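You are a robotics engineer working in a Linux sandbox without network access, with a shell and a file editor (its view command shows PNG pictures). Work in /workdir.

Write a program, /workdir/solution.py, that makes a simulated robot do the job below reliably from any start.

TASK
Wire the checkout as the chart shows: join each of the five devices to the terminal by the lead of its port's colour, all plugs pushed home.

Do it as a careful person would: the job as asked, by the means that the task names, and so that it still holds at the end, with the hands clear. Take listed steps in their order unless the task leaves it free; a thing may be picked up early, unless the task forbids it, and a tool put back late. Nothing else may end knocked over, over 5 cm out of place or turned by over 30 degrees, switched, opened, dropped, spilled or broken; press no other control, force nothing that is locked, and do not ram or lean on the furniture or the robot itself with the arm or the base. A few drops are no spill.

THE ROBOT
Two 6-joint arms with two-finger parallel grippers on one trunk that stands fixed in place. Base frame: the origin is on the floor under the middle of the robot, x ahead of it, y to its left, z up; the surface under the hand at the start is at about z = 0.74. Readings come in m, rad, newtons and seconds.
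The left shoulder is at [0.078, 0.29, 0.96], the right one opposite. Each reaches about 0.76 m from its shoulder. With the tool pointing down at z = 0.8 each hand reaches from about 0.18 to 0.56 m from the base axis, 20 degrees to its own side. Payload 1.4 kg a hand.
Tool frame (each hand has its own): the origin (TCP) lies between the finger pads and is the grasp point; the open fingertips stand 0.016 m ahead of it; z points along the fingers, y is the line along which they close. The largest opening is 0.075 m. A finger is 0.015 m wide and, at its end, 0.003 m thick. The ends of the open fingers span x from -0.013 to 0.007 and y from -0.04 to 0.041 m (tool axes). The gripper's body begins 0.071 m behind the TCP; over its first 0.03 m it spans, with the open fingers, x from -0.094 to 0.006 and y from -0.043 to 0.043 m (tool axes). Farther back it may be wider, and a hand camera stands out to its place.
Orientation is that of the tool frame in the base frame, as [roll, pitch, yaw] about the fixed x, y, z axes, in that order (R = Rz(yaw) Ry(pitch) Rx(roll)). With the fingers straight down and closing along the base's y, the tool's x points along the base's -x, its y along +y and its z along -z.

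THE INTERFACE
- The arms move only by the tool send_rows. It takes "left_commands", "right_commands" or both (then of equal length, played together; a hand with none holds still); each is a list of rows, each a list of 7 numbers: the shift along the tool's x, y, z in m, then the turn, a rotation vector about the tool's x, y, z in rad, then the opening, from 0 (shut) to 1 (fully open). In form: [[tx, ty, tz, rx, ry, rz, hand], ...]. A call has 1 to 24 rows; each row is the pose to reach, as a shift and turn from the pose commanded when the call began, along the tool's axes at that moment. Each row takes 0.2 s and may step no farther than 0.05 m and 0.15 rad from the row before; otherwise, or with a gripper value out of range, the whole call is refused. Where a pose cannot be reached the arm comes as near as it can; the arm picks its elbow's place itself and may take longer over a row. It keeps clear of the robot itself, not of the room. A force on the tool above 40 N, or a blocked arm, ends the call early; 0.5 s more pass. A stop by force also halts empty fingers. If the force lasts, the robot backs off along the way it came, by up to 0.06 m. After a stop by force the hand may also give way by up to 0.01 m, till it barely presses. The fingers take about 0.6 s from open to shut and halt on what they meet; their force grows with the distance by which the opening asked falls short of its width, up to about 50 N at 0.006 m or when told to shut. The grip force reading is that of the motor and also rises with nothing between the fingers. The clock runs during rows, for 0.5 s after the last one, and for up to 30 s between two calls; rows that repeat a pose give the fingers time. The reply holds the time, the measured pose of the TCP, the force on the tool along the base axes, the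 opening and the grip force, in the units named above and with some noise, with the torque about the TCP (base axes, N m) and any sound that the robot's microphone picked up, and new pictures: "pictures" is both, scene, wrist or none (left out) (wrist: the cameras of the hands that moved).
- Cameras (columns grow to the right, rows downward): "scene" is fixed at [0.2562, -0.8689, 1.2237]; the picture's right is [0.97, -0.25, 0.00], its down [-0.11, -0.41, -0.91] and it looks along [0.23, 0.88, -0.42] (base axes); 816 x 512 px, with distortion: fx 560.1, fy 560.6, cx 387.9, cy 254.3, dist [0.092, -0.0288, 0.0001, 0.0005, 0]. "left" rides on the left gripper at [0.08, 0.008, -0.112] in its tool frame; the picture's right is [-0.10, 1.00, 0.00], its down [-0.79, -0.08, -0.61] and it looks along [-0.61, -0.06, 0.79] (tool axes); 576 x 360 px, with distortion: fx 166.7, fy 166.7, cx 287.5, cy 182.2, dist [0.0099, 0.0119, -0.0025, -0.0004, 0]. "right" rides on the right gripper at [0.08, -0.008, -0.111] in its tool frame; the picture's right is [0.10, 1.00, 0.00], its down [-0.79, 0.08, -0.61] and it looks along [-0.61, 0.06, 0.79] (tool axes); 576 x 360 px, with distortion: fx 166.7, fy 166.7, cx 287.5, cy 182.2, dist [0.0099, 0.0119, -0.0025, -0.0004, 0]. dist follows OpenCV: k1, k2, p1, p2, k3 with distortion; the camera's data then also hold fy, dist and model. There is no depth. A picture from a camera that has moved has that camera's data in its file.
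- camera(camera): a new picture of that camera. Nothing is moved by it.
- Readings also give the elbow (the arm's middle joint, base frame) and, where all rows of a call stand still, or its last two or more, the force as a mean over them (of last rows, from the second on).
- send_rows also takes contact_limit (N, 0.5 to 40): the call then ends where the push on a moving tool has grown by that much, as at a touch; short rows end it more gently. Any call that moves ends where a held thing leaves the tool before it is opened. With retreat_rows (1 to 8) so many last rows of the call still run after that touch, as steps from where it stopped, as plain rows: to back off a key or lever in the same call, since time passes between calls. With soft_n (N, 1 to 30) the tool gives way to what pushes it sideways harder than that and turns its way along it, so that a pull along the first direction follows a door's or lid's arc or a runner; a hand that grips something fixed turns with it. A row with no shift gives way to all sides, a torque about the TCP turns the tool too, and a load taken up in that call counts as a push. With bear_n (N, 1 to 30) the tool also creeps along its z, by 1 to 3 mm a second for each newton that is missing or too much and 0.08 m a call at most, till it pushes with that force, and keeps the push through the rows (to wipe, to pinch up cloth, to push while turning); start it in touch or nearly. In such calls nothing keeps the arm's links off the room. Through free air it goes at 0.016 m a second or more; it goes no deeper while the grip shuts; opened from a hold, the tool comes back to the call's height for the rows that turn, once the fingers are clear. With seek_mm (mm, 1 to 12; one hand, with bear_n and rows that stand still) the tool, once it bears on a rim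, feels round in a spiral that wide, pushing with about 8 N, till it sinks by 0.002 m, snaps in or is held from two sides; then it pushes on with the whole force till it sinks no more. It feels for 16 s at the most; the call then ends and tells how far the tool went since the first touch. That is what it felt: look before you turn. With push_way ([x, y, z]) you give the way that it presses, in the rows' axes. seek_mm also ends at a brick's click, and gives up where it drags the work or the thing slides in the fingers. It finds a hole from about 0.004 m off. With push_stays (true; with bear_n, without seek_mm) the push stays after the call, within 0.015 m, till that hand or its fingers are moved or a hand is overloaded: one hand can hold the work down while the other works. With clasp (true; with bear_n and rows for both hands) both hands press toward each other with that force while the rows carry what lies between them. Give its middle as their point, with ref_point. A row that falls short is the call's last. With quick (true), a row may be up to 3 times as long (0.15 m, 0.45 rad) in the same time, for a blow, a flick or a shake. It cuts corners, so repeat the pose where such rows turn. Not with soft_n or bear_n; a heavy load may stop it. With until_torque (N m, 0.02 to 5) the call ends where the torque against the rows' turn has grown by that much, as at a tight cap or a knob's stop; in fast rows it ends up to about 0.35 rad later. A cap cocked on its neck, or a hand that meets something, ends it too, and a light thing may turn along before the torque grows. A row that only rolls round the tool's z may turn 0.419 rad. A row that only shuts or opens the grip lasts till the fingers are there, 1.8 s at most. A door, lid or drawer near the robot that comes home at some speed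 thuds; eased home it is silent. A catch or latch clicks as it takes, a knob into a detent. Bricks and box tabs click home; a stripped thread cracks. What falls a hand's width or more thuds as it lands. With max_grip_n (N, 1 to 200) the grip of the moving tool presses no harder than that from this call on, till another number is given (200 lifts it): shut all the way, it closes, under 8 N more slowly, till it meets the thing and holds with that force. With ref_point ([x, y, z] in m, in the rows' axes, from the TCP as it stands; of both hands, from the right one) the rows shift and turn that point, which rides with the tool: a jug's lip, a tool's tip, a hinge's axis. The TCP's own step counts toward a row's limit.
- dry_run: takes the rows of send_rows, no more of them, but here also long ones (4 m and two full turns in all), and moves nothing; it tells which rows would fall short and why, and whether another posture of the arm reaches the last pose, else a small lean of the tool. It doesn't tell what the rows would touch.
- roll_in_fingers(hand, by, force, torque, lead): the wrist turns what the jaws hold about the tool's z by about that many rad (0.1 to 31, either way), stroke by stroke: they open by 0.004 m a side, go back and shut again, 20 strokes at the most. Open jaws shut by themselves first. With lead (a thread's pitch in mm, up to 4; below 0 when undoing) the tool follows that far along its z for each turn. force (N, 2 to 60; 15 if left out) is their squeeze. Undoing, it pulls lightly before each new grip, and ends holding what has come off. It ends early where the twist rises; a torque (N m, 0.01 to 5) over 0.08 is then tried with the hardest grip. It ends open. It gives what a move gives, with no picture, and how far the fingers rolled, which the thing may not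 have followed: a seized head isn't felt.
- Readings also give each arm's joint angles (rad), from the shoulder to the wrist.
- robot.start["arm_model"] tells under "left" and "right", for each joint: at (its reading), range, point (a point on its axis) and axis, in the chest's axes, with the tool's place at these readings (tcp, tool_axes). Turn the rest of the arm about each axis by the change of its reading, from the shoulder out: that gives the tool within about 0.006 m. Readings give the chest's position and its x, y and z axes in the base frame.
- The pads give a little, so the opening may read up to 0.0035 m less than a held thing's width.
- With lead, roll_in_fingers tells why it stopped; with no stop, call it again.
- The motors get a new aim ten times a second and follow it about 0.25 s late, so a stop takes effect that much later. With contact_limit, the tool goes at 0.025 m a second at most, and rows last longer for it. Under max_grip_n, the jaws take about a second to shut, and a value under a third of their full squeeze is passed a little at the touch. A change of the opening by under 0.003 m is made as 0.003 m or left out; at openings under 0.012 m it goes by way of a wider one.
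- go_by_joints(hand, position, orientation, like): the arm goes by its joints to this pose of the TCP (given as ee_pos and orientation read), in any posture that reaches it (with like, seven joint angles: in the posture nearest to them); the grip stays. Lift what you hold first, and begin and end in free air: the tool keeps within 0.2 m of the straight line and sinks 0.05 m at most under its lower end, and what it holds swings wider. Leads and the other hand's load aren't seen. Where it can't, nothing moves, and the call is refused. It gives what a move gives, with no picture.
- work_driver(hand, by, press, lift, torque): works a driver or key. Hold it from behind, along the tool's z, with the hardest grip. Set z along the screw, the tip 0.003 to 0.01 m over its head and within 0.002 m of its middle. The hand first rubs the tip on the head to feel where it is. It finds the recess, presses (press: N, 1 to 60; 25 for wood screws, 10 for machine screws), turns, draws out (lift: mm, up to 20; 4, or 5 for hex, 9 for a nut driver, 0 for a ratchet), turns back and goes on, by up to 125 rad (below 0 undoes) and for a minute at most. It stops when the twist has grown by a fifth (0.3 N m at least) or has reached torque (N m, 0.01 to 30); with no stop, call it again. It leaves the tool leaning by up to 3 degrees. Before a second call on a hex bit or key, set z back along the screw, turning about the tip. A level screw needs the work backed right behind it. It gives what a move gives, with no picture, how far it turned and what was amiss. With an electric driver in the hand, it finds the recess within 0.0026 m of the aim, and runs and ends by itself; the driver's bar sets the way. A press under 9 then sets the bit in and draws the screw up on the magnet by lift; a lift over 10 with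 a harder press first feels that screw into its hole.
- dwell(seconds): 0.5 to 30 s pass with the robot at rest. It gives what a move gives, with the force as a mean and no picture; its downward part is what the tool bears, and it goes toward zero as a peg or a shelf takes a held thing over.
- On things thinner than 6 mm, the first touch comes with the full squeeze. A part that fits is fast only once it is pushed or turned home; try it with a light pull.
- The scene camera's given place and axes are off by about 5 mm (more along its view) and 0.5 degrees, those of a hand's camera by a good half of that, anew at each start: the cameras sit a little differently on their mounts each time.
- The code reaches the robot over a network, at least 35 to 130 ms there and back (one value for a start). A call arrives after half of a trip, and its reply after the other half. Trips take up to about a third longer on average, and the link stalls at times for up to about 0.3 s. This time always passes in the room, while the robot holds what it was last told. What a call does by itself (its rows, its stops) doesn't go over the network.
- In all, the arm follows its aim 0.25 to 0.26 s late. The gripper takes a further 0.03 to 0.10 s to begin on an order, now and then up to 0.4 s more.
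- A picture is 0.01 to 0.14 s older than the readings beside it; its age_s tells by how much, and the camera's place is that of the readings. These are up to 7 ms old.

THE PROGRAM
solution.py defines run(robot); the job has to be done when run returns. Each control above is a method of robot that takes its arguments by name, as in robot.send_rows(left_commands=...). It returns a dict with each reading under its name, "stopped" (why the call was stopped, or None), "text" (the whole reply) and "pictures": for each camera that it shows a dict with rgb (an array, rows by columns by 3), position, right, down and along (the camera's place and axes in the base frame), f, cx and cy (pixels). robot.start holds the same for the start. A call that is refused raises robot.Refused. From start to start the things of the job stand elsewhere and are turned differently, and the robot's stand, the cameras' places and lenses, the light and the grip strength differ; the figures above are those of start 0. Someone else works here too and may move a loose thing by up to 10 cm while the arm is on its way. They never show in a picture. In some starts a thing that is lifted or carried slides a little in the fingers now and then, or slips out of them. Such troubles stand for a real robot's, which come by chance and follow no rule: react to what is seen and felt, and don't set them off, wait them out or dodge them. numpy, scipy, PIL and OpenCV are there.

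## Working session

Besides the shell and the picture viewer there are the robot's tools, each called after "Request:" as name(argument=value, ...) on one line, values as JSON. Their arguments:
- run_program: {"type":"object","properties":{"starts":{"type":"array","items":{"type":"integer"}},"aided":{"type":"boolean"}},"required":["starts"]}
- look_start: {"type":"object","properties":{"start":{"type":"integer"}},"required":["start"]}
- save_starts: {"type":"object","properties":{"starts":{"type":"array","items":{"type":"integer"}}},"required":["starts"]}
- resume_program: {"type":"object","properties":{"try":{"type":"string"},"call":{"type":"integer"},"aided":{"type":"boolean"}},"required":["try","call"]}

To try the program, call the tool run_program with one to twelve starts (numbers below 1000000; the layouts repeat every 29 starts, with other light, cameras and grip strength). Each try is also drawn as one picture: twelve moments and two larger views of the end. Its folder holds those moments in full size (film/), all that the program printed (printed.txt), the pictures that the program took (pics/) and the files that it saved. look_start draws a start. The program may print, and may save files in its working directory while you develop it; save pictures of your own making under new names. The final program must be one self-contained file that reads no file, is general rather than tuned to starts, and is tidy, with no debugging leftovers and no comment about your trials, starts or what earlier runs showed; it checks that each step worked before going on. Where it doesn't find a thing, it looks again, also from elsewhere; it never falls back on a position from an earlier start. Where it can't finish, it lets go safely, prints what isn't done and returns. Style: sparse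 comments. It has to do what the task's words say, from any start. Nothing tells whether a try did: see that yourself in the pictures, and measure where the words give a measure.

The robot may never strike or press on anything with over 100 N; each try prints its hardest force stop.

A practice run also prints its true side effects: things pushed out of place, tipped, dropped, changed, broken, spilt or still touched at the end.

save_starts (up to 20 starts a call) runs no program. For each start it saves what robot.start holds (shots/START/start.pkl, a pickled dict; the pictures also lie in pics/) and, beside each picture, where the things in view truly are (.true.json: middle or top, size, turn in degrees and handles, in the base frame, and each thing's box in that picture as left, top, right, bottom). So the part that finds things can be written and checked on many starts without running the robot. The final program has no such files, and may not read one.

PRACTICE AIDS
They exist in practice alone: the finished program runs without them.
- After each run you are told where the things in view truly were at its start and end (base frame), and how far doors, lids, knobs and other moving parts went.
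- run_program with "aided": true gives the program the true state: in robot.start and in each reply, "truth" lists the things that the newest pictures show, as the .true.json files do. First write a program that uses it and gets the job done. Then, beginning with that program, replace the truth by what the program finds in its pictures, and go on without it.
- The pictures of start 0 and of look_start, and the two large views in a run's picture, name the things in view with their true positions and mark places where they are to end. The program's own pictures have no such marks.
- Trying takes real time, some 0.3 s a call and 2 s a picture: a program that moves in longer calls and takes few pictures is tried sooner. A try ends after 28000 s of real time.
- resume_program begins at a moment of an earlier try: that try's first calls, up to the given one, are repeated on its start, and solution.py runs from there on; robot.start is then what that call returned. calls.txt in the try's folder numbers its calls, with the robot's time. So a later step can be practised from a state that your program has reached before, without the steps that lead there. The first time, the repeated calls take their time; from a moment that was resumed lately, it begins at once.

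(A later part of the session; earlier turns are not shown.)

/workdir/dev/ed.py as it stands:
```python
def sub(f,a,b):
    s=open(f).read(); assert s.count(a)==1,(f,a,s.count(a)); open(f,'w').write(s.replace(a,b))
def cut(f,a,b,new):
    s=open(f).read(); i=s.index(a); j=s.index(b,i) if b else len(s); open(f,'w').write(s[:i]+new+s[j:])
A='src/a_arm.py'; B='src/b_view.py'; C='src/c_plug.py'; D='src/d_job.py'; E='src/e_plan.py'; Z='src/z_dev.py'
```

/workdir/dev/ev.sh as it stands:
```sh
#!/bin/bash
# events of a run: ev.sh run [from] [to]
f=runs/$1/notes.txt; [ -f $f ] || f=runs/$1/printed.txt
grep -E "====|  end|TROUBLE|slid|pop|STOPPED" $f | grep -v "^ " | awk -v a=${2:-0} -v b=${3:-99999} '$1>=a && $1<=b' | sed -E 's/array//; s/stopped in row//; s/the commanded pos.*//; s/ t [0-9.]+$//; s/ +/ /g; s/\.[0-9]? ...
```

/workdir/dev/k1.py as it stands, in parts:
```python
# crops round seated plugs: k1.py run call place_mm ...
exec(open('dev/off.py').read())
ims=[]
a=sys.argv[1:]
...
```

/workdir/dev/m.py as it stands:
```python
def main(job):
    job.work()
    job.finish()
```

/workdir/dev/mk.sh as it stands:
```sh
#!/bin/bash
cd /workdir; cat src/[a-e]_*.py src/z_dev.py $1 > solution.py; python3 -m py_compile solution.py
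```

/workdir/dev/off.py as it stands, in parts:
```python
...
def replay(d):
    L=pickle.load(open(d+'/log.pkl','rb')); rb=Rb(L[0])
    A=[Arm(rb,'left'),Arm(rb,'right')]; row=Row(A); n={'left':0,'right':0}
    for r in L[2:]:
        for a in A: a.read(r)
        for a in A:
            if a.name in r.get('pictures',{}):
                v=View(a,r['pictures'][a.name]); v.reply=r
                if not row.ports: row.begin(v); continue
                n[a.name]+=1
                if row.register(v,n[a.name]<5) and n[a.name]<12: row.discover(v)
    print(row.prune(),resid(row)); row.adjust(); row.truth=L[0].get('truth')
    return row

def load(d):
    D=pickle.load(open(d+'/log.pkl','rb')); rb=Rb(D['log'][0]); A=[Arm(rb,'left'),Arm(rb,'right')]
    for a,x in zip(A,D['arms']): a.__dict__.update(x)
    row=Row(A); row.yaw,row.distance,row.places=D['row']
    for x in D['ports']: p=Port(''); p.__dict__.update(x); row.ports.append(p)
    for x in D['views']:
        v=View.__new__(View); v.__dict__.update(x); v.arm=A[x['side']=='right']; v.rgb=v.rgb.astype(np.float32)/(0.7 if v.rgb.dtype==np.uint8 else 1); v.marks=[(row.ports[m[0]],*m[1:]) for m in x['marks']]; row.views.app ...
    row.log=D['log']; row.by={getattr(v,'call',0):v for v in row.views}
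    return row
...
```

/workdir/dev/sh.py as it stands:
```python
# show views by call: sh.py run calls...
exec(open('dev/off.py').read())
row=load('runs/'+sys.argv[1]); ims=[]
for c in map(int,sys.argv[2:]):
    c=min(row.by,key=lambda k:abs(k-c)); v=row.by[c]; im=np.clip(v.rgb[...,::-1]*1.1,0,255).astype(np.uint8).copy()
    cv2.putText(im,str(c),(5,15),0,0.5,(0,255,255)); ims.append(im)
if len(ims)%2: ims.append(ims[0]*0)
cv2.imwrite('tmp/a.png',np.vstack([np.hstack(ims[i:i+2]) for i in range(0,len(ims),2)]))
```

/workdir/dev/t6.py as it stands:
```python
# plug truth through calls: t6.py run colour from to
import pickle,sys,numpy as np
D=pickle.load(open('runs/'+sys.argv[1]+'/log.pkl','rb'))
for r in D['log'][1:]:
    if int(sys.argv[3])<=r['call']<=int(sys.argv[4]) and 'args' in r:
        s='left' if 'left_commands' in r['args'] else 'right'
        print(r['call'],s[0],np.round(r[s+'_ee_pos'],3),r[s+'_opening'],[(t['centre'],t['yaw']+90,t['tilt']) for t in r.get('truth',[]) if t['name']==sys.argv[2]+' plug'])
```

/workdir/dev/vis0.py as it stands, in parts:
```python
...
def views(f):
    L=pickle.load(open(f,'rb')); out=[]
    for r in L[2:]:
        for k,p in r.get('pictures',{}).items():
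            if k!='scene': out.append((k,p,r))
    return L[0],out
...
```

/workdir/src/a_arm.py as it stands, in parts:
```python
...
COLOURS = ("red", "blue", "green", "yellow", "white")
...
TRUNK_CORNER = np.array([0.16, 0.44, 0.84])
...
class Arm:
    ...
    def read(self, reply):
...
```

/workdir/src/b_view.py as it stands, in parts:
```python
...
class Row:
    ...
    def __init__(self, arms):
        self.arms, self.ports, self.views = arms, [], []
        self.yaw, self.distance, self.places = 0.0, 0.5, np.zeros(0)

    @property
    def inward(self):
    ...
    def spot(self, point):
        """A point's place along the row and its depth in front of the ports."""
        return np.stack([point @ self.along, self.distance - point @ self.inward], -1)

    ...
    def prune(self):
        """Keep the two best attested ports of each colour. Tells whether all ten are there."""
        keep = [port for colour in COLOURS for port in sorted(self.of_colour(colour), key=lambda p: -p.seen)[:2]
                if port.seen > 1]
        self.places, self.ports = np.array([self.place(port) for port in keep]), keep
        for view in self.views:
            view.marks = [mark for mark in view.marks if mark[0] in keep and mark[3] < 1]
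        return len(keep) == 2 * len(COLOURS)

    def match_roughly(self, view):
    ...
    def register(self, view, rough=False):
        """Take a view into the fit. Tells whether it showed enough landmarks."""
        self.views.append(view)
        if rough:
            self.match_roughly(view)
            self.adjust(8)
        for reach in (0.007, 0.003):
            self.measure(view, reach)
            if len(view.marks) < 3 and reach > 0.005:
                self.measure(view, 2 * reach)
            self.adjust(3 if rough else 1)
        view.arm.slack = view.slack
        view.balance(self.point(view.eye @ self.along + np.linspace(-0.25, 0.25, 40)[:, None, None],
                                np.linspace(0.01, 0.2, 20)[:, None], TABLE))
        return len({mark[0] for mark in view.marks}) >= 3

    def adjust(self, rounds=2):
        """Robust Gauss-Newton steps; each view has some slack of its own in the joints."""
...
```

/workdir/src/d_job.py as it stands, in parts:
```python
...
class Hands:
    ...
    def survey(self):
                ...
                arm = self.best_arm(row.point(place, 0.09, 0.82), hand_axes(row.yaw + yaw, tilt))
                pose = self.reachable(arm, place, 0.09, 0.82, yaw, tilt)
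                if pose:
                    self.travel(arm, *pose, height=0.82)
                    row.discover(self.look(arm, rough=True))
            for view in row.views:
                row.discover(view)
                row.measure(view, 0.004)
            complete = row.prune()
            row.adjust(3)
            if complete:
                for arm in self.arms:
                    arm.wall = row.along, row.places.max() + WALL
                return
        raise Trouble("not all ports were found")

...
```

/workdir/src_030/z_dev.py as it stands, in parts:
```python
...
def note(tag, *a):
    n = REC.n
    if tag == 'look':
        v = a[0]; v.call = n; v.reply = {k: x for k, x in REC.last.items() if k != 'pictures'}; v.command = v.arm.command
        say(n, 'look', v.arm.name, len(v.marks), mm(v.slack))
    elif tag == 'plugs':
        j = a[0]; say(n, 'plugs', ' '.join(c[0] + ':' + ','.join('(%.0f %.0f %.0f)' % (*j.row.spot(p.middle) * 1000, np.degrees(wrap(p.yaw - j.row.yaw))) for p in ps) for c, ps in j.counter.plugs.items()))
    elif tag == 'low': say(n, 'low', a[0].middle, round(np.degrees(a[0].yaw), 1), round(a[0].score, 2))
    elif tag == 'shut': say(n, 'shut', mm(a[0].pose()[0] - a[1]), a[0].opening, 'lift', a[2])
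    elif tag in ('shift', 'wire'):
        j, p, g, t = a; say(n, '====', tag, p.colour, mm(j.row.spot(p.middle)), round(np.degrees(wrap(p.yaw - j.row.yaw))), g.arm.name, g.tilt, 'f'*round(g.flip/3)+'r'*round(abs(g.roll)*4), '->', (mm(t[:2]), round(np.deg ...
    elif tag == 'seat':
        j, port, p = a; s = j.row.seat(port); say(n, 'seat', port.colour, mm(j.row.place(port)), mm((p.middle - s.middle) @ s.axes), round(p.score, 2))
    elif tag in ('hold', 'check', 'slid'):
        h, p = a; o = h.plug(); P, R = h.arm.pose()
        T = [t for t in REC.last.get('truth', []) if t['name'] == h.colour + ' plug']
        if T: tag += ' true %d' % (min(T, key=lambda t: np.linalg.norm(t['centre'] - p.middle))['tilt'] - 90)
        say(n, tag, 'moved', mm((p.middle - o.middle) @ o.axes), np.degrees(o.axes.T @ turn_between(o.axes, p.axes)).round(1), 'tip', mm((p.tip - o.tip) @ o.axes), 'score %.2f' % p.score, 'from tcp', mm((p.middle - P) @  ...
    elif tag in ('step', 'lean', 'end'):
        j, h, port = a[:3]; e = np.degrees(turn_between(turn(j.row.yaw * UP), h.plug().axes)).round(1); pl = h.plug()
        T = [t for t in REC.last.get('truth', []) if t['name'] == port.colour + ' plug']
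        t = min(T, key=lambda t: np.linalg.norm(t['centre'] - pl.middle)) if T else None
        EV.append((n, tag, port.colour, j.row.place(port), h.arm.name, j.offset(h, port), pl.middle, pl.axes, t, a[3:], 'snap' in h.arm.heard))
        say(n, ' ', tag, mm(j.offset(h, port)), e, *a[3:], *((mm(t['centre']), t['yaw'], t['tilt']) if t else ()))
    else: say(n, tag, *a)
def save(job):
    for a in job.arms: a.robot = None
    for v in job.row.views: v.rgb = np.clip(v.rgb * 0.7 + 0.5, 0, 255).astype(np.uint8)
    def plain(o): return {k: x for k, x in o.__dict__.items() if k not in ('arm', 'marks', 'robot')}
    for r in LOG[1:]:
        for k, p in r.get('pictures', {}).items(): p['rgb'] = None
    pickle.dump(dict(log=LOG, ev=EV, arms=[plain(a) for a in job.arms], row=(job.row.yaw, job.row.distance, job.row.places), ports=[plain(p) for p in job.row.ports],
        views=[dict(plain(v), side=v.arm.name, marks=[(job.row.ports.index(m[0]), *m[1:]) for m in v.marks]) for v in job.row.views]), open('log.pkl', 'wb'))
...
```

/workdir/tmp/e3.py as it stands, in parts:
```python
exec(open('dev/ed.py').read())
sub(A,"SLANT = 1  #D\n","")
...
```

```bash
cd /workdir; ls -la runs/032_start2; cat runs/032_start2/printed.txt | tail; tail -5 runs/032_start2/calls.txt | cut -c1-200; tail -12 runs/032_start2/notes.txt | cut -c1-200; dev/ev.sh 032_start3; grep seat runs/032_start3/notes.txt
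```

```text
total 1544
drwxr-xr-x  4 agent agent    4096 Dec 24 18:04 .
drwxr-xr-x 77 agent agent    4096 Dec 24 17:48 ..
-rw-r--r--  1 agent agent   10943 Jan  1  1970 calls.txt
drwxr-xr-x  2 agent agent    4096 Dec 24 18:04 film
-rw-r--r--  1 agent agent 1437868 Jan  1  1970 film.png
-rw-r--r--  1 agent agent   19582 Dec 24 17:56 notes.txt
drwxr-xr-x  2 agent agent    4096 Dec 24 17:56 pics
-rw-r--r--  1 agent agent       0 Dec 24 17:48 printed.txt
-rw-r--r--  1 agent agent   85592 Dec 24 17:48 solution.py
502 578.0 s send_rows
503 579.4 s send_rows
504 580.3 s send_rows
505 582.1 s send_rows
506 582.9 s send_rows
492   step [ 0.3 -1.6  0.4] [-0.4  0.7 -0.2] [449.  48. 775.] -90.0 89
493   step [-1.2  1.3 -3.5] [ 0.4  1.7 -0.2] [447.  51. 771.] -90.0 87
494   step [ 2.  -0.8  0.1] [ 0.2  1.4 -0.1] [450.  49. 775.] -90.0 88
495   step [ 2.1 -0.6 -0.2] [ 0.3  1.4 -0.1] [450.  49. 775.] -90.0 88
496   step [ 2.3  0.1 -0.4] [ 0.3  1.4 -0.2] [450.  50. 775.] -90.0 88
497   step [ 2.5  0.3 -0.2] [ 0.2  1.4 -0.1] [451.  50. 775.] -90.0 88
498   lean [ 3.5  0.6 -0.4] [ 0.   1.1 -0. ] 6 [452.  50. 775.] -90.0 88
499   lean [ 4.5  0.6 -0.4] [-0.1  1.   0. ] 12 [453.  50. 775.] -90.0 88
500    ['heard: snap']
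500   lean [10.4  0.1 -0.5] [-0.6 -0.1  0. ] 22 [459.  50. 774.] -90.0 89
501   end [10.2  0.2 -0.5] [-0.5 -0.  -0.1] [459.  50. 774.] -90.0 89
506 look left 6 [-0.5 -0.2  0.1  0.7  0.8  2.6]
42 shift red [94 25] -26 left 0 -> (([67, 160 ]), 0)
73 wire blue [182 55 ] -22 left 0 -> 244.4
106 end [14 0 1] [0 -0 -0 ] [511 245 774] -90 90
111 wire blue [135 83] -40 left 0 -> 35.7
145 end [13 0 0] [-0 -0 -0] [511 36 774] -90 91
148 shift yellow [-327 40] -18 right 0 -> (([-364, 96 ]), 0)
176 wire white [-161 32] -1 right 0 -> -306.7
210 end [14 -0 0] [-0 0 -0] [511 -305 774] -90 90
215 wire white [-168 79] 36 right 0 -> -73.1
247 end [15 0 0] [0 -0 -0] [511 -72 774] -90 91
250 wire red [71 160] 14 left 0 -> 142.7
286 end [12 0 -1] [-0 -0 0] [509 143 774] -90 90
291 wire red [36 80] -38 left 0 -> 71.3
308 slid true -1 moved [1 0 -0] [0 0 0] tip [1 0 -0] score 0.60 from tcp [11 0 -13] pitch -1.5
308 slid true -1 moved [2 -0 -1] [0 4 -0] tip [2 -0 -3] score 0.64 from tcp [14 0 -14] pitch -5.8
332 end [9 0 -0] [0 0 -0] [509 72 774] -90 90
335 wire yellow [-365 96] -6 right 0 -> -1.2
372 end [8 0 0] [0 0 -0] [509 0 774] -90 91
377 shift yellow [-127 141] -76 left 0 -> (([-124, 144 ]), 0)
408 wire yellow [-122 124 ] -73 right 0 -> -226.7
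441 end [13 1 -0] [0 -0 -0] [509 -225 774] -90 91
444 shift green [233 128] 25 left 0 -> (([-12, 144 ]), 0)
475 wire green [-10 147] 4 right 0 -> -146.5
511 end [11 0 -0] [0 -0 -0] [509 -145 774] -90 90
516 shift green [-54 167] 96 left 0 f -> (([-60, 160 ]), 57)
544 wire green [-44 160] 88 right 0 -> -37.5
582 end [12 -0 -0] [0 0 -0] [509 -36 774] -90 90
587 seat white -307.2 [-0.1  0.5  0.1] 0.8
587 seat yellow -227.0 [-0.2  0.1 -0. ] 0.83
589 seat green -146.8 [ 0.1 -0.3  0.1] 0.74
589 seat white -73.8 [-0.4 -0.2 -0.1] 0.84
591 seat green -37.6 [-0.5 -0.3  0. ] 0.85
591 seat yellow -1.4 [ 0.  -0.5  0. ] 0.81
591 seat blue 34.8 [-0.6  2.   0.2] 0.91
595 seat red 70.6 [ 0.1 -0.6  0. ] 0.6
595 seat red 141.8 [0.  0.3 0.1] 0.86
597 seat blue 243.8 [ 0.5 -1.4  0. ] 0.72
```

```bash
cd /workdir; ls -la --time-style=full-iso runs/032_start2/pics | tail -4; ls -la --time-style=full-iso runs/032_start*/notes.txt runs/032_start*/log.pkl | awk '{print $7,$5,$9}'; free -g; dmesg 2>/dev/null | tail -5; cat /sys/fs/cgroup/memory.max /sys/fs/cgroup/memory.events /sys/fs/cgroup/memory.peak 2>/dev/null; df -h /workdir | tail -1; du -sh runs
```

```text
-rw-r--r-- 1 agent agent    277 1970-01-01 00:00:00.000000000 +0000 537_left.json
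-rw-r--r-- 1 agent agent 236201 1970-01-01 00:00:00.000000000 +0000 537_left.png
-rw-r--r-- 1 agent agent    278 1970-01-01 00:00:00.000000000 +0000 554_left.json
-rw-r--r-- 1 agent agent 233310 1970-01-01 00:00:00.000000000 +0000 554_left.png
18:07:22.959491533 70124637 runs/032_start0/log.pkl
18:07:21.487491471 26585 runs/032_start0/notes.txt
18:07:15.203491206 69374550 runs/032_start1/log.pkl
18:07:13.723491143 25420 runs/032_start1/notes.txt
18:07:18.919491363 67550787 runs/032_start10/log.pkl
18:07:17.507491303 26131 runs/032_start10/notes.txt
18:05:41.071487236 66082980 runs/032_start12/log.pkl
18:05:32.739486884 25742 runs/032_start12/notes.txt
18:07:35.951492081 70887444 runs/032_start14/log.pkl
18:07:34.415492016 28466 runs/032_start14/notes.txt
17:56:56.375465105 19582 runs/032_start2/notes.txt
18:08:05.279493318 71578707 runs/032_start22/log.pkl
18:08:03.899493260 29109 runs/032_start22/notes.txt
18:07:38.775492200 74197220 runs/032_start25/log.pkl
18:07:37.251492136 28570 runs/032_start25/notes.txt
18:07:01.703490636 66206442 runs/032_start3/log.pkl
18:07:00.187490573 24840 runs/032_start3/notes.txt
18:06:26.287489143 66079836 runs/032_start4/log.pkl
18:06:24.739489077 24699 runs/032_start4/notes.txt
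18:06:27.983489214 69493552 runs/032_start5/log.pkl
18:06:26.379489147 26911 runs/032_start5/notes.txt
18:05:47.399487502 64854625 runs/032_start6/log.pkl
18:05:45.871487438 25317 runs/032_start6/notes.txt
               total        used        free      shared  buff/cache   available
Mem:               3           0           2           0           0           3
Swap:              0           0           0
/dev/vda        252G  8.7G   73G  11% /
6.4G	runs
```

```bash
cd /workdir; rm -rf runs/00* runs/01*; python3 dev/t6.py 032_start3 blue 140 600 | cut -c1-150 | head -40; python3 dev/sh.py 032_start3 250 291 335 591 595 597
```

```text
140 l [0.49  0.034 0.791] 0.0167 [([0.511, 0.245, 0.774], 0.0, 90), ([0.5, 0.036, 0.774], 0.0, 90)]
141 l [0.49  0.034 0.791] 0.0167 [([0.511, 0.245, 0.774], 0.0, 90), ([0.501, 0.036, 0.774], 0.0, 89)]
142 l [0.492 0.034 0.791] 0.0167 [([0.511, 0.245, 0.774], 0.0, 90), ([0.502, 0.036, 0.774], 0.0, 90)]
143 l [0.496 0.034 0.791] 0.0167 [([0.511, 0.245, 0.774], 0.0, 90), ([0.505, 0.036, 0.774], 0.0, 90)]
144 l [0.501 0.034 0.791] 0.0167 [([0.511, 0.245, 0.774], 0.0, 90), ([0.511, 0.036, 0.774], 0.0, 91)]
145 l [0.5   0.034 0.79 ] 0.0167 [([0.511, 0.245, 0.774], 0.0, 90), ([0.511, 0.036, 0.774], 0.0, 91)]
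146 l [0.5   0.033 0.79 ] 0.0267 [([0.511, 0.245, 0.774], 0.0, 90), ([0.511, 0.036, 0.774], 0.0, 91)]
147 l [0.494 0.036 0.809] 0.0267 [([0.511, 0.245, 0.774], 0.0, 90), ([0.511, 0.036, 0.774], 0.0, 91)]
148 l [0.494 0.037 0.861] 0.0267 [([0.511, 0.245, 0.774], 0.0, 90), ([0.511, 0.036, 0.774], 0.0, 91)]
149 l [0.493 0.037 0.885] 0.0267 [([0.511, 0.245, 0.774], 0.0, 90), ([0.511, 0.036, 0.774], 0.0, 91)]
150 l [0.339 0.33  0.977] 0.0267 [([0.511, 0.245, 0.774], 0.0, 90), ([0.511, 0.036, 0.774], 0.0, 91)]
151 r [ 0.465 -0.323  0.843] 0.0321 [([0.511, 0.245, 0.774], 0.0, 90), ([0.511, 0.036, 0.774], 0.0, 91)]
152 r [ 0.481 -0.32   0.827] 0.0321 [([0.511, 0.245, 0.774], 0.0, 90), ([0.511, 0.036, 0.774], 0.0, 91)]
153 r [ 0.481 -0.32   0.828] 0.0321 [([0.511, 0.245, 0.774], 0.0, 90), ([0.511, 0.036, 0.774], 0.0, 91)]
154 r [ 0.483 -0.321  0.79 ] 0.0321 [([0.511, 0.245, 0.774], 0.0, 90), ([0.511, 0.036, 0.774], 0.0, 91)]
155 r [ 0.483 -0.321  0.789] 0.0321 [([0.511, 0.245, 0.774], 0.0, 90), ([0.511, 0.036, 0.774], 0.0, 91)]
156 r [ 0.478 -0.323  0.777] 0.0321 [([0.511, 0.245, 0.774], 0.0, 90), ([0.511, 0.036, 0.774], 0.0, 91)]
157 r [ 0.477 -0.324  0.768] 0.0321 [([0.511, 0.245, 0.774], 0.0, 90), ([0.511, 0.036, 0.774], 0.0, 91)]
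158 r [ 0.477 -0.324  0.761] 0.0321 [([0.511, 0.245, 0.774], 0.0, 90), ([0.511, 0.036, 0.774], 0.0, 91)]
159 r [ 0.477 -0.324  0.758] 0.0321 [([0.511, 0.245, 0.774], 0.0, 90), ([0.511, 0.036, 0.774], 0.0, 91)]
160 r [ 0.478 -0.324  0.756] 0.0321 [([0.511, 0.245, 0.774], 0.0, 90), ([0.511, 0.036, 0.774], 0.0, 91)]
161 r [ 0.478 -0.324  0.756] 0.0167 [([0.511, 0.245, 0.774], 0.0, 90), ([0.511, 0.036, 0.774], 0.0, 91)]
162 r [ 0.478 -0.324  0.756] 0.0167 [([0.511, 0.245, 0.774], 0.0, 90), ([0.511, 0.036, 0.774], 0.0, 91)]
163 r [ 0.467 -0.324  0.798] 0.0167 [([0.511, 0.245, 0.774], 0.0, 90), ([0.511, 0.036, 0.774], 0.0, 91)]
164 r [ 0.426 -0.361  0.812] 0.0167 [([0.511, 0.245, 0.774], 0.0, 90), ([0.511, 0.036, 0.774], 0.0, 91)]
165 r [ 0.42  -0.363  0.782] 0.0167 [([0.511, 0.245, 0.774], 0.0, 90), ([0.511, 0.036, 0.774], 0.0, 91)]
166 r [ 0.418 -0.362  0.774] 0.0167 [([0.511, 0.245, 0.774], 0.0, 90), ([0.511, 0.036, 0.774], 0.0, 91)]
167 r [ 0.42  -0.361  0.769] 0.0167 [([0.511, 0.245, 0.774], 0.0, 90), ([0.511, 0.036, 0.774], 0.0, 91)]
168 r [ 0.422 -0.361  0.764] 0.0167 [([0.511, 0.245, 0.774], 0.0, 90), ([0.511, 0.036, 0.774], 0.0, 91)]
169 r [ 0.42  -0.36   0.759] 0.0167 [([0.511, 0.245, 0.774], 0.0, 90), ([0.511, 0.036, 0.774], 0.0, 91)]
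170 r [ 0.42  -0.359  0.755] 0.0167 [([0.511, 0.245, 0.774], 0.0, 90), ([0.511, 0.036, 0.774], 0.0, 91)]
171 r [ 0.42  -0.36   0.756] 0.0267 [([0.511, 0.245, 0.774], 0.0, 90), ([0.511, 0.036, 0.774], 0.0, 91)]
172 r [ 0.415 -0.358  0.779] 0.0267 [([0.511, 0.245, 0.774], 0.0, 90), ([0.511, 0.036, 0.774], 0.0, 91)]
173 r [ 0.416 -0.358  0.828] 0.0267 [([0.511, 0.245, 0.774], 0.0, 90), ([0.511, 0.036, 0.774], 0.0, 91)]
174 r [ 0.416 -0.358  0.846] 0.0 [([0.511, 0.245, 0.774], 0.0, 90), ([0.511, 0.036, 0.774], 0.0, 91)]
175 r [ 0.403 -0.325  0.888] 0.0 [([0.511, 0.245, 0.774], 0.0, 90), ([0.511, 0.036, 0.774], 0.0, 91)]
176 r [ 0.403 -0.325  0.888] 0.0 [([0.511, 0.245, 0.774], 0.0, 90), ([0.511, 0.036, 0.774], 0.0, 91)]
177 r [ 0.488 -0.159  0.853] 0.0321 [([0.511, 0.245, 0.774], 0.0, 90), ([0.511, 0.036, 0.774], 0.0, 91)]
178 r [ 0.483 -0.16   0.823] 0.0321 [([0.511, 0.245, 0.774], 0.0, 90), ([0.511, 0.036, 0.774], 0.0, 91)]
179 r [ 0.483 -0.16   0.823] 0.0321 [([0.511, 0.245, 0.774], 0.0, 90), ([0.511, 0.036, 0.774], 0.0, 91)]Traceback (most recent call last):
  File "/workdir/dev/t6.py", line 7, in <module>
    print(r['call'],s[0],np.round(r[s+'_ee_pos'],3),r[s+'_opening'],[(t['centre'],t['yaw']+90,t['tilt']) for t in r.get('truth',[]) if t['name']==sys.argv[2]+' plug'])
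    ~~~~~^^^^^^^^^^^^^^^^^^^^^^^^^^^^^^^^^^^^^^^^^^^^^^^^^^^^^^^^^^^^^^^^^^^^^^^^^^^^^^^^^^^^^^^^^^^^^^^^^^^^^^^^^^^^^^^^^^^^^^^^^^^^^^^^^^^^^^^^^^^^^^^^^^^^^^^^^^^^^^
BrokenPipeError: [Errno 32] Broken pipe
```

View /workdir/tmp/a.png

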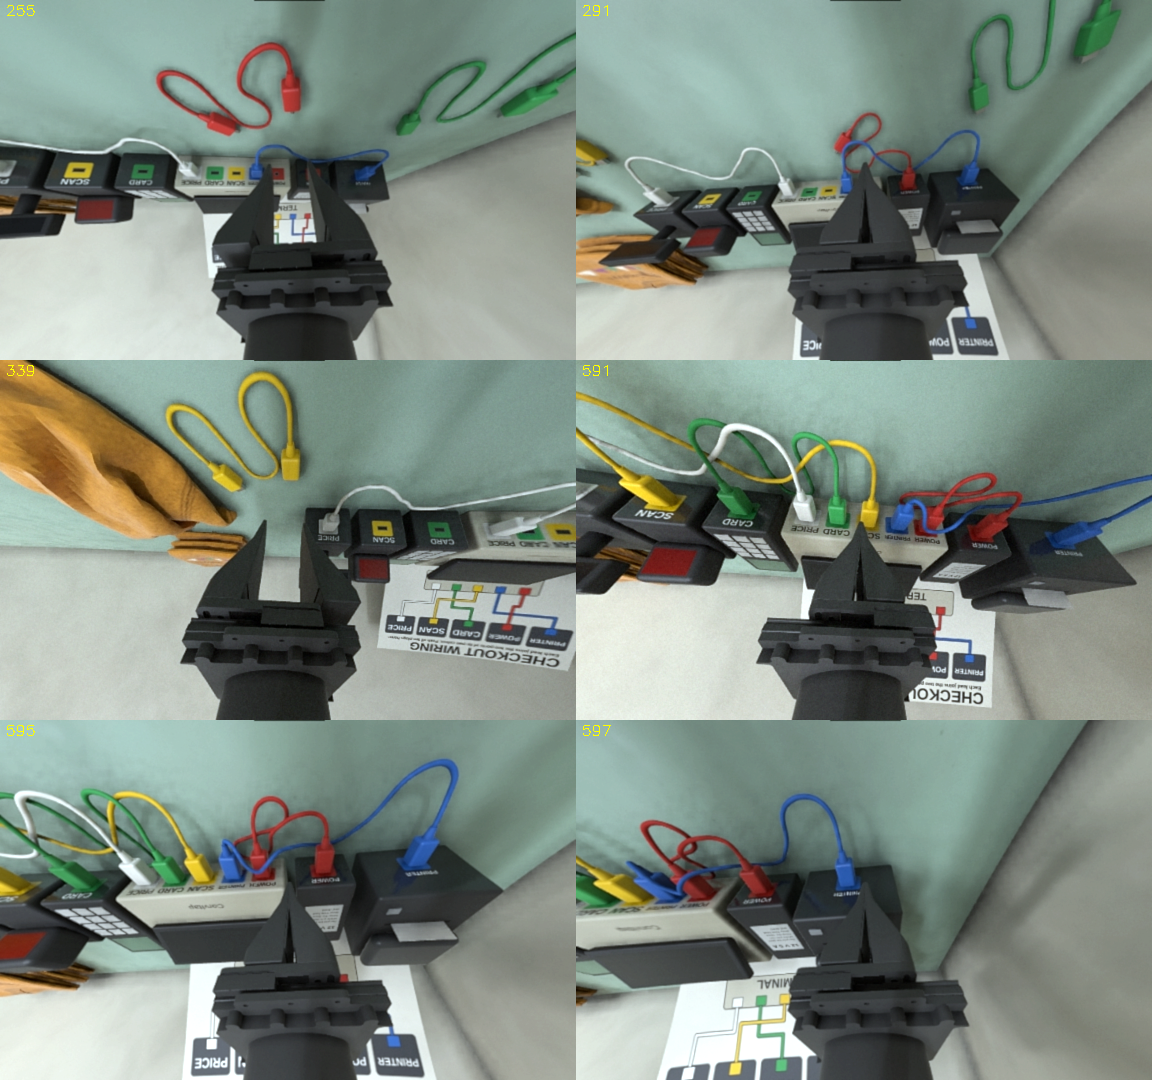

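```bash
cd /workdir; cat > tmp/e4.py <<'E'
exec(open('dev/ed.py').read())
sub(B,'''        self.yaw, self.distance, self.places = 0.0, 0.5, np.zeros(0)
''','''        self.yaw, self.distance, self.places = 0.0, 0.5, np.zeros(0)
        self.complete = False
''')
sub(B,'''"""Keep the two best attested ports of each colour. Tells whether all ten are there."""''','''"""Keep the two best attested ports of each colour."""''')
sub(B,"        return len(keep) == 2 * len(COLOURS)\n","        self.complete = len(keep) == 2 * len(COLOURS)\n")
sub(B,'''        self.views.append(view)
        if rough:''','''        for old in self.views if self.complete else ():
            old.rgb = None
        self.views.append(view)
        if rough:''')
sub(D,'''            complete = row.prune()
            row.adjust(3)
            if complete:''','''            row.prune()
            row.adjust(3)
            if row.complete:''')
sub(Z,"v = a[0]; v.call = n;","v = a[0]; v.call = n; v.keep = np.clip(v.rgb * 0.7 + 0.5, 0, 255).astype(np.uint8); REC.last['pictures'][v.arm.name]['rgb'] = None;")
sub(Z,"    for v in job.row.views: v.rgb = np.clip(v.rgb * 0.7 + 0.5, 0, 255).astype(np.uint8)\n","    for v in job.row.views: v.rgb = v.__dict__.pop('keep', np.zeros((360, 576, 3), np.uint8))\n")
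sub('dev/off.py',"    row.log=D['log'];","    row.complete=True; row.log=D['log'];")
E
python3 tmp/e4.py; dev/mk.sh dev/m.py; cat dev/k1.py | head -40; ls runs | head -5; ls runs/025_start7
```

```text
# crops round seated plugs: k1.py run call place_mm ...
exec(open('dev/off.py').read())
ims=[]
a=sys.argv[1:]
for i in range(0,len(a),3):
    row=load('runs/'+a[i]); v=row.by[int(a[i+1])]; port=min(row.ports,key=lambda p:abs(row.place(p)*1000-float(a[i+2])))
    seat=row.seat(port); c=v.project(seat.middle); K=6; w=50
    im=np.clip(v.rgb[...,::-1],0,255).astype(np.uint8)
    M=np.array([[K,0,K*(w-c[0])],[0,K,K*(w-c[1])]])
    o=cv2.warpAffine(im,M,(2*w*K,2*w*K),flags=cv2.INTER_CUBIC)
    t=cv2.warpAffine(np.clip(tint(v.rgb,port.colour)*2+100,0,255).astype(np.uint8),M,(2*w*K,2*w*K),flags=cv2.INTER_CUBIC)
    for p in v.project(seat.middle+box_corners(BODY)@seat.axes.T): cv2.circle(o,tuple(np.int32(M@np.r_[p,1])),2,(0,0,255),-1)
    ims.append(np.vstack([o,cv2.cvtColor(t,cv2.COLOR_GRAY2BGR)])[::1])
im=np.hstack(ims); cv2.imwrite('tmp/a.png',cv2.resize(im,None,fx=0.66,fy=0.66,interpolation=cv2.INTER_AREA))
020_start0
020_start4
021_start0
021_start1
021_start4
calls.txt
dry.pkl
film
film.png
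log.pkl
notes.txt
pics
printed.txt
solution.py
```

View /workdir/shots/7/pics/000_scene.png

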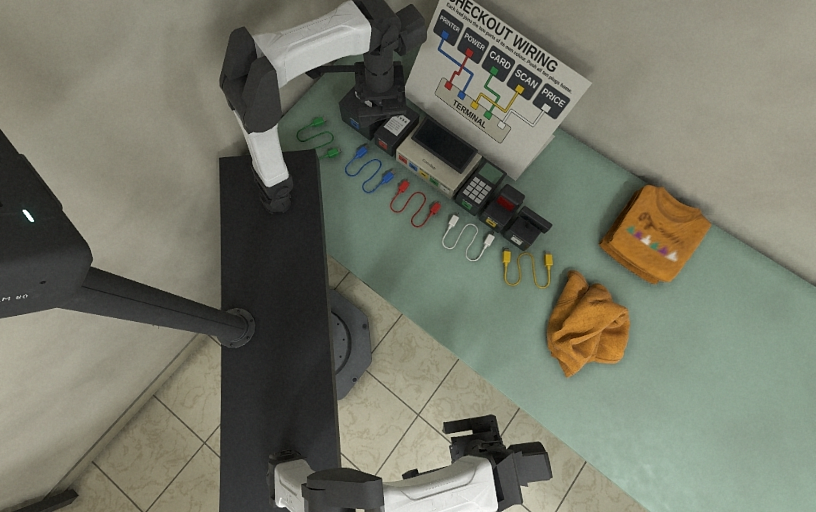

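Request:
run_program(starts=[7,24,2], aided=true)

```text
start 7: the program ran to its end; ended at 1395 s after 1175 calls; force stops 0; side effects: none; picture: runs/033_start7/film.png
truly, at the start (base frame, m): blue lead middle [0.284, 0.407, 0.743]; blue plug middle [0.28, 0.472, 0.748], turned -52.0 degrees; blue plug middle [0.346, 0.386, 0.748], turned -52.0 degrees; red lead middle [0.401, 0.29, 0.743]; red plug middle [0.386, 0.353, 0.748], turned -44.0 degrees; red plug middle [0.464, 0.279, 0.748], turned -43.0 degrees; green lead middle [0.147, 0.518, 0.743]; green plug middle [0.164, 0.58, 0.748], turned -72.0 degrees; green plug middle [0.197, 0.477, 0.748], turned -72.0 degrees; yellow lead middle [0.678, 0.075, 0.743]; yellow plug middle [0.632, 0.12, 0.748], turned -13.0 degrees; yellow plug middle [0.738, 0.1, 0.748], turned -9.0 degrees; white lead middle [0.53, 0.177, 0.743]; white plug middle [0.509, 0.238, 0.748], turned -37.0 degrees; white plug middle [0.596, 0.173, 0.748], turned -37.0 degrees; wiring chart middle [0.624, 0.553, 0.873], turned -48.0 degrees
truly, at the end (base frame, m): blue lead middle [0.28, 0.276, 0.743]; blue plug middle [0.266, 0.286, 0.749], turned -14.0 degrees; blue plug middle [0.299, 0.34, 0.748], turned 39.0 degrees; red lead middle [0.318, 0.258, 0.748]; red plug middle [0.268, 0.332, 0.749], turned -20.0 degrees; red plug middle [0.391, 0.258, 0.748], turned -27.0 degrees; green lead middle [0.456, 0.26, 0.774]; green plug middle [0.456, 0.334, 0.774], turned -44.0 degrees; green plug middle [0.533, 0.257, 0.775], turned -45.0 degrees; yellow lead middle [0.435, 0.247, 0.777]; yellow plug middle [0.389, 0.344, 0.752], turned 19.0 degrees; yellow plug middle [0.493, 0.293, 0.752], turned 94.0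 degrees; white lead middle [0.513, 0.202, 0.765]; white plug middle [0.483, 0.31, 0.774], turned -45.0 degrees; white plug middle [0.648, 0.146, 0.774], turned -45.0 degrees; wiring chart middle [0.624, 0.553, 0.873], turned -48.0 degrees
A look at the counter failed: a part of the counter is out of sight
A look at the counter failed: a part of the counter is out of sight
A look at the counter failed: a part of the counter is out of sight
A look at the counter failed: a part of the counter is out of sight
Not wired: the red, blue, yellow lead.
cpu 109.900727578 FILLED 4 {'red': 5, 'blue': 6, 'green': 2, 'yellow': 2, 'white': 0}

start 24: the program ran to its end; ended at 670 s after 546 calls; force stops 0; side effects: none; picture: runs/033_start24/film.png
truly, at the start (base frame, m): blue lead middle [0.251, 0.365, 0.743]; blue plug middle [0.243, 0.429, 0.748], turned -49.0 degrees; blue plug middle [0.314, 0.348, 0.748], turned -49.0 degrees; red lead middle [0.331, 0.223, 0.743]; red plug middle [0.305, 0.283, 0.748], turned -34.0 degrees; red plug middle [0.395, 0.223, 0.748], turned -34.0 degrees; green lead middle [0.122, 0.524, 0.743]; green plug middle [0.102, 0.585, 0.748], turned -39.0 degrees; green plug middle [0.186, 0.517, 0.748], turned -39.0 degrees; yellow lead middle [0.481, -0.008, 0.743]; yellow plug middle [0.499, 0.053, 0.748], turned -74.0 degrees; yellow plug middle [0.528, -0.051, 0.748], turned -74.0 degrees; white lead middle [0.483, 0.141, 0.743]; white plug middle [0.454, 0.199, 0.748], turned -29.0 degrees; white plug middle [0.549, 0.147, 0.748], turned -29.0 degrees; wiring chart middle [0.584, 0.541, 0.873], turned -46.0 degrees
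truly, at the end (base frame, m): blue lead middle [0.373, 0.268, 0.773]; blue plug middle [0.359, 0.269, 0.751], turned -9.0 degrees; blue plug middle [0.371, 0.19, 0.759], turned -79.0 degrees; red lead middle [0.292, 0.377, 0.761]; red plug middle [0.294, 0.426, 0.773], turned -45.0 degrees; red plug middle [0.345, 0.376, 0.774], turned -45.0 degrees; green lead middle [0.122, 0.524, 0.743]; green plug middle [0.102, 0.585, 0.748], turned -39.0 degrees; green plug middle [0.186, 0.517, 0.748], turned -39.0 degrees; yellow lead middle [0.439, 0.218, 0.768]; yellow plug middle [0.395, 0.325, 0.774], turned -45.0 degrees; yellow plug middle [0.554, 0.166, 0.774], turned -46.0 degrees; white lead middle [0.475, 0.176, 0.779]; white plug middle [0.447, 0.275, 0.774], turned -45.0 degrees; white plug middle [0.611, 0.11, 0.774], turned -46.0 degrees; wiring chart middle [0.584, 0.541, 0.873], turned -46.0 degrees
Not wired: the blue, green lead.
cpu 46.744136291 FILLED 6 {'red': 1, 'blue': 8, 'green': 6, 'yellow': 0, 'white': 0}

start 2: the program ran to its end; ended at 765 s after 653 calls; force stops 0; side effects: none; picture: runs/033_start2/film.png
truly, at the start (base frame, m): blue lead middle [0.322, 0.194, 0.743]; blue plug middle [0.377, 0.23, 0.748], turned -112.0 degrees; blue plug middle [0.336, 0.13, 0.748], turned -112.0 degrees; red lead middle [0.38, 0.064, 0.743]; red plug middle [0.424, 0.114, 0.748], turned -103.0 degrees; red plug middle [0.4, 0.009, 0.748], turned -103.0 degrees; green lead middle [0.383, 0.338, 0.743]; green plug middle [0.398, 0.4, 0.748], turned -71.0 degrees; green plug middle [0.433, 0.297, 0.748], turned -71.0 degrees; yellow lead middle [0.27, -0.26, 0.743]; yellow plug middle [0.287, -0.198, 0.748], turned -73.0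 degrees; yellow plug middle [0.318, -0.302, 0.748], turned -73.0 degrees; white lead middle [0.352, -0.104, 0.743]; white plug middle [0.401, -0.061, 0.748], turned -104.0 degrees; white plug middle [0.374, -0.166, 0.748], turned -104.0 degrees
truly, at the end (base frame, m): blue lead middle [0.413, 0.19, 0.763]; blue plug middle [0.461, 0.295, 0.774], turned -90.0 degrees; blue plug middle [0.461, 0.086, 0.774], turned -90.0 degrees; red lead middle [0.423, 0.149, 0.764]; red plug middle [0.459, 0.193, 0.774], turned -90.0 degrees; red plug middle [0.459, 0.122, 0.774], turned -90.0 degrees; green lead middle [0.421, -0.039, 0.762]; green plug middle [0.459, 0.014, 0.774], turned -90.0 degrees; green plug middle [0.459, -0.095, 0.774], turned -90.0 degrees; yellow lead middle [0.409, -0.064, 0.771]; yellow plug middle [0.459, 0.049, 0.774], turned -90.0 degrees; yellow plug middle [0.459, -0.175, 0.774], turned -90.0 degrees; white lead middle [0.411, -0.139, 0.766]; white plug middle [0.461, -0.022, 0.774], turned -90.0 degrees; white plug middle [0.461, -0.255, 0.774], turned -91.0 degrees; orange t-shirt middle [0.411, -0.508, 0.766], its own corners (two of the hem, then the upper outer ends) [[0.418, -0.49, 0.741], [0.36, -0.524, 0.741], [0.324, -0.546, 0.745], [0.484, -0.442, 0.741]], the middle of its top edge [0.296, -0.508, 0.741], 24% lying open
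All ten plugs are home.
cpu 35.108768715 FILLED 10 {'red': 0, 'blue': 0, 'green': 0, 'yellow': 0, 'white': 0}
```

```bash
cd /workdir; dev/ev.sh 033_start24; echo; dev/ev.sh 033_start7 | grep -v "  end" | head -90; cat > dev/u1.py <<'E'
exec(open('dev/off.py').read())
for d in ('033_start7','033_start24'):
    row=load('runs/'+d); print(d,np.degrees(row.yaw),row.distance,np.sort(row.places))
    print(' shoulders',[row.spot(a.shoulder) for a in row.arms],'corner',row.spot(TRUNK_CORNER), row.arms[0].limits.T, row.arms[0].pivots, row.arms[0].tcp)
    for t in row.log[0]['truth']:
        if 'plug' in t['name']: print('  ',t['name'],row.spot(np.array(t['centre'])),t['yaw']+45)
E
python3 dev/u1.py
```

```text
39 shift red [-131 89] 14 left 0 -> (([-181, 160 ]), 0)
67 wire white [-293 35] 16 left 0 r -> -365.9
111 end [14 1 0] [-10 -10 0] [613 111 774] -45 90
116 wire white [-220 62] 31 left 0 -> -132.1
150 end [15 0 0] [-0 -0 0] [448 275 774] -45 90
153 TROUBLE the green plug cannot be moved
153 TROUBLE the green lead is out of reach
153 TROUBLE the green plug cannot be moved
153 TROUBLE the green lead is out of reach
153 TROUBLE the green plug cannot be moved
153 TROUBLE the green lead is out of reach
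153 TROUBLE the green plug cannot be moved
153 TROUBLE the green lead is out of reach
153 TROUBLE the green plug cannot be moved
153 TROUBLE the green lead is out of reach
153 TROUBLE the green plug cannot be moved
153 TROUBLE the green lead is out of reach
153 wire yellow [-326 134] -30 left 0 -> -60.0
170 slid true 0 moved [-4 0 3] [-0 -0 0] tip [-4 0 3] score 0.84 from tcp [4 0 -9] pitch -0.2
170 slid true 0 moved [1 -0 0] [-0 -5 0] tip [1 0 2] score 0.90 from tcp [9 0 -13 ] pitch 4.9
191 end [11 -0 -0] [-0 0 -0 ] [395 325 774] -45 90
196 wire yellow [-195 87 ] -44 left 0 -> -285.7
231 end [9 0 0] [-0 0 0] [554 165 774] -45 90
234 shift blue [13 58] -4 left 0 -> (([-69, 112 ]), 0)
258 shift red [-77 162] -16 right 0 -> (([-37, 144 ]), 29)
264 STOPPED short row 2 (row 2: the arm would meet the robot's body; short by 0.01 m and 0 rad)
267 TROUBLE the right arm was stopped: a pose was out of reach
278 shift blue [25 124] 0 left 0 -> (([-133, 112 ]), 0)
312 shift red [-70 168 ] -17 left 0 -> (([-117, 112 ]), 0)
348 wire red [-110 119] -11 left 0.28 -> 82.7
389 end [4 0 -1] [-0 0 0] [287 420 776] -45 91
406 end [10 -0 -0] [-0 -0 0] [294 426 773] -45 92
411 shift red [-23 116 ] -70 left 0 -> (([-37, 80 ]), 0)
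450 wire red [-36 75] -37 left 0 -> 11.4
483 end [8 0 1] [-0 -0 0] [345 376 774] -45 90
492 wire blue [-170 84] 0 left 0 -> -24.5
515 TROUBLE the left arm fell short
527 shift blue [-142 120] -169 left 0 -> (([-117, 144 ]), -57)
544 TROUBLE the blue plug was not gripped squarely

38 shift red [-124 49] 4 left 0 -> (([-68, 112]), 0)
65 TROUBLE the yellow plug cannot be moved
67 drag yellow left 0.72 [-0.3885 0.089 ] -1.01 [0.0617 0.051 ]
86 shift yellow [-281 84] 32 left 0 -> (([-276, 160]), 0)
113 wire white [-264 41] 8 left 0 r -> -349.6
154 end [15 0 0] [-10 -10 0] [648 146 774] -45 90
159 wire white [-193 47] 19 left 0 -> -117.5
174 slid true 2 moved [-2 0 -0] [0 -0 -0] tip [-2 0 -0] score 0.86 from tcp [8 0 -10] pitch 1.0
174 slid true 2 moved [0 0 -1] [1 -3 -1] tip [0 -0 0] score 0.84 from tcp [10 0 -12] pitch 4.2
193 end [15 -0 0] [-0 -0 0] [483 311 774] -44 91
196 shift red [-17 60] -36 left 0 -> (([-116, 80]), 0)
227 TROUBLE the green plug cannot be moved
229 drag green left 0 [0.2529 0.1111] 3.37 [-0.08 0.0021]
246 TROUBLE the green plug cannot be moved
248 drag green left 0 [0.1775 0.1109] 3.05 [-0.0704 0.038 ]
266 shift green [75 132] -22 left 0 -> (([-36, 144]), 0)
292 shift green [87 137] 5 left 0 -> (([-100, 160]), 0)
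333 TROUBLE a blue port is out of reach
333 shift red [-180 82] 56 left 0 f -> (([-244, 112]), 0)
372 shift red [-138 65] -4 left 0 -> (([-52, 160]), 0)
408 shift red [-189 147] 7 left 0 -> (([-228, 160]), 0)
435 TROUBLE a blue port is out of reach
435 wire green [-157 163] 20 left 0 -> -189.8
461 slid true 0 moved [-4 0 2] [0 0 -0] tip [-4 0 2] score 0.41 from tcp [6 0 -11 ] pitch -0.5
461 slid true 0 moved [-5 0 2] [-0 2 -0] tip [-5 0 1] score 0.50 from tcp [6 0 -10] pitch -3.0
481 end [10 0 -0] [-0 0 0] [533 257 774] -45 90
486 wire green [-77 91] 18 left 0 -> -81.5
501 slid true 1 moved [2 -0 -1] [0 0 -0] tip [2 -0 -1] score 0.80 from tcp [13 -0 -15] pitch 0.5
501 slid true 1 moved [3 -0 -1] [0 1 -0] tip [3 -0 -1] score 0.82 from tcp [14 -0 -15] pitch -0.5
521 end [8 0 0] [-0 -0 0] [456 335 774] -45 90
524 TROUBLE a blue port is out of reach
524 TROUBLE a blue port is out of reach
524 TROUBLE a blue port is out of reach
524 TROUBLE a blue port is out of reach
524 shift red [-229 86 ] -71 left 0 -> (([-196, 160]), 0)
567 wire yellow [-278 164] 6 left 0 -> -45.3
607 end [11 0 -0] [-0 -0 0] [430 360 774] -45 90
612 wire yellow [-137 176] -100 left 0 -> -270.4
649 end [12 0 -0] [-0 0 0] [590 201 774] -45 90
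652 shift blue [74 85] 21 left 0 -> (([156, 80]), 57)
675 shift red [-217 148] -67 left 0 -> (([-212, 192]), 0)
701 shift red [-213 172] -84 left 0 -> (([-244, 192]), 0)
729 shift red [-234 171] -72 left 0 -> (([-276, 176]), 0)
755 shift red [-257 156] -58 left 0 -> (([-308, 176]), 0)
797 shift blue [19 30] 4 left 0 -> (([-36, 112]), 0)
821 wire red [-180 55] -27 left 0 -> 97.4
837 ['heard: pop, pop']
838 slid true 0 moved [6 1 -2 ] [-0 -0 -0] tip [6 1 -2 ] score 0.65 from tcp [13 -0 -17] pitch 0.4
838 slid true 0 moved [5 1 -2] [-0 -3 -0] tip [5 1 -0] score 0.65 from tcp [10 -0 -18] pitch 4.1
864 TROUBLE the left arm fell short
867 shift blue [84 112 ] 2 left 0 -> (([-116, 160]), 0)
905 wire red [37 127] 23 left 0 -> 97.7
907 TROUBLE the red plug is not where it was seen
914 shift red [-50 178] 66 left 0 f -> (([124, 96]), 57)
918 TROUBLE the red plug is not where it was seen
928 drag red left 0 [-0.146 0.1487] -0.27 [0.0676 0.0427]
946 wire red [19 151] 32 left 0 -> 97.5
962 slid true -2 moved [4 -0 -0] [0 0 0] tip [4 -0 -0] score 0.64 from tcp [10 -0 -13] pitch -0.4
962 slid true -2 moved [4 -0 -2] [1 -14 -0] tip [3 -0 3] score 0.68 from tcp [5 -0 -17] pitch 14.1
962 taken slid
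979 end [-5 0 -3 ] [-1 0 0] [318 449 772] -44 87
998 end [0 -1 -3] [-1 0 0] [319 449 773] -45 88
1018 end [0 -0 -3] [-1 0 0] [318 450 773] -44 87
1038 STOPPED 10 (left hand): the arm was blocked; 
1039 end [1 -2 -2] [-1 -0 0] [321 448 774] -44 87
1057 TROUBLE the red plug did not go in
1066 wire red [-112 153] -4 left 0 -> 97.4
1091 STOPPED short row 14 (row 14: the arm would meet the robot's body; short by 0.017 m and 0 rad)
1091 ['heard: pop']
1100 TROUBLE the left arm was stopped: a pose was out of reach
1108 wire white [-350 16] 0 left 0 r -> -350.8
1128 STOPPED 10 (left hand): the arm was blocked; 
1129 end [16 2 -0] [-12 -8 0] [648 146 775] -45 88
1134 wire green [-31 142] -63 left 0 -> -191.0
1149 slid true -3 moved [0 -0 3] [-0 -0 -0] tip [0 -0 3] score 0.84 from tcp [8 -0 -10] pitch 0.2
1149 slid true -3 moved [2 -0 3] [0 -4 -1 ] tip [2 -1 4] score 0.87 from tcp [10 0 -11] pitch 4.3
1149 taken slid
1167 end [8 0 0] [-0 -0 0] [533 257 775] -45 87
1170 wire yellow [-61 84] -92 left 0 -> -271.1
1173 TROUBLE the yellow plug is not where it was seen
033_start7 44.39016096336994 0.5734944584714606 [-0.351  -0.2711 -0.1911 -0.1181 -0.0821 -0.0461 -0.0102  0.0261  0.0972  0.1999]
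 shoulders [array([0.1725, 0.3207]), array([-0.2563,  0.7404])] corner [0.2025 0.1514] [[-2.5831 -1.5359  0.0349 -1.5359  0.0349 -2.0595]
 [ 3.0194  2.0595  3.0543  1.5359  3.1067  2.0595]] [[ 0.06    0.3    -0.0409]
 [ 0.0778  0.3092  0.    ]
 [ 0.1136  0.3278  0.2609]
 [ 0.3371  0.4438  0.2765]
 [ 0.3722  0.462   0.2025]
 [ 0.3371  0.4439  0.1672]] [0.2932 0.444  0.0361]
   blue plug [0.1414 0.0432] -7.0
   blue plug [0.0338 0.0562] -7.0
   red plug [-0.0178  0.0507] 1.0
   red plug [-0.1252  0.0468] 2.0
   green plug [0.2997 0.0506] -27.0
   green plug [0.2031 0.099 ] -27.0
   yellow plug [-0.3564  0.0379] 32.0
   yellow plug [-0.4448 -0.0238] 36.0
   white plug [-0.186   0.0433] 8.0
   white plug [-0.2933  0.0266] 8.0
033_start24 46.48294905208781 0.5314401788426298 [-0.3663 -0.2859 -0.2057 -0.1325 -0.0966 -0.0604 -0.0246  0.0113  0.0827  0.1846]
 shoulders [array([0.163 , 0.2724]), array([-0.2502,  0.7075])] corner [0.1869 0.1022] [[-2.5831 -1.5359  0.0349 -1.5359  0.0349 -2.0595]
 [ 3.0194  2.0595  3.0543  1.5359  3.1067  2.0595]] [[ 0.06    0.3    -0.0409]
 [ 0.0797  0.3035  0.    ]
 [ 0.0546  0.299   0.2628]
 [ 0.3025  0.3435  0.2754]
 [ 0.3414  0.3505  0.2014]
 [ 0.3025  0.3438  0.1661]] [0.2583 0.3451 0.0351]
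   blue plug [0.1192 0.053 ] -4.0
   blue plug [0.0119 0.0629] -4.0
   red plug [-0.0263  0.1162] 11.0
   red plug [-0.1329  0.0977] 11.0
   green plug [0.3288 0.037 ] 6.0
   green plug [0.2211 0.0285] 6.0
   yellow plug [-0.3254  0.1494] -29.0
   yellow plug [-0.418   0.2049] -29.0
   white plug [-0.1922  0.0745] 16.0
   white plug [-0.2969  0.0468] 16.0
```

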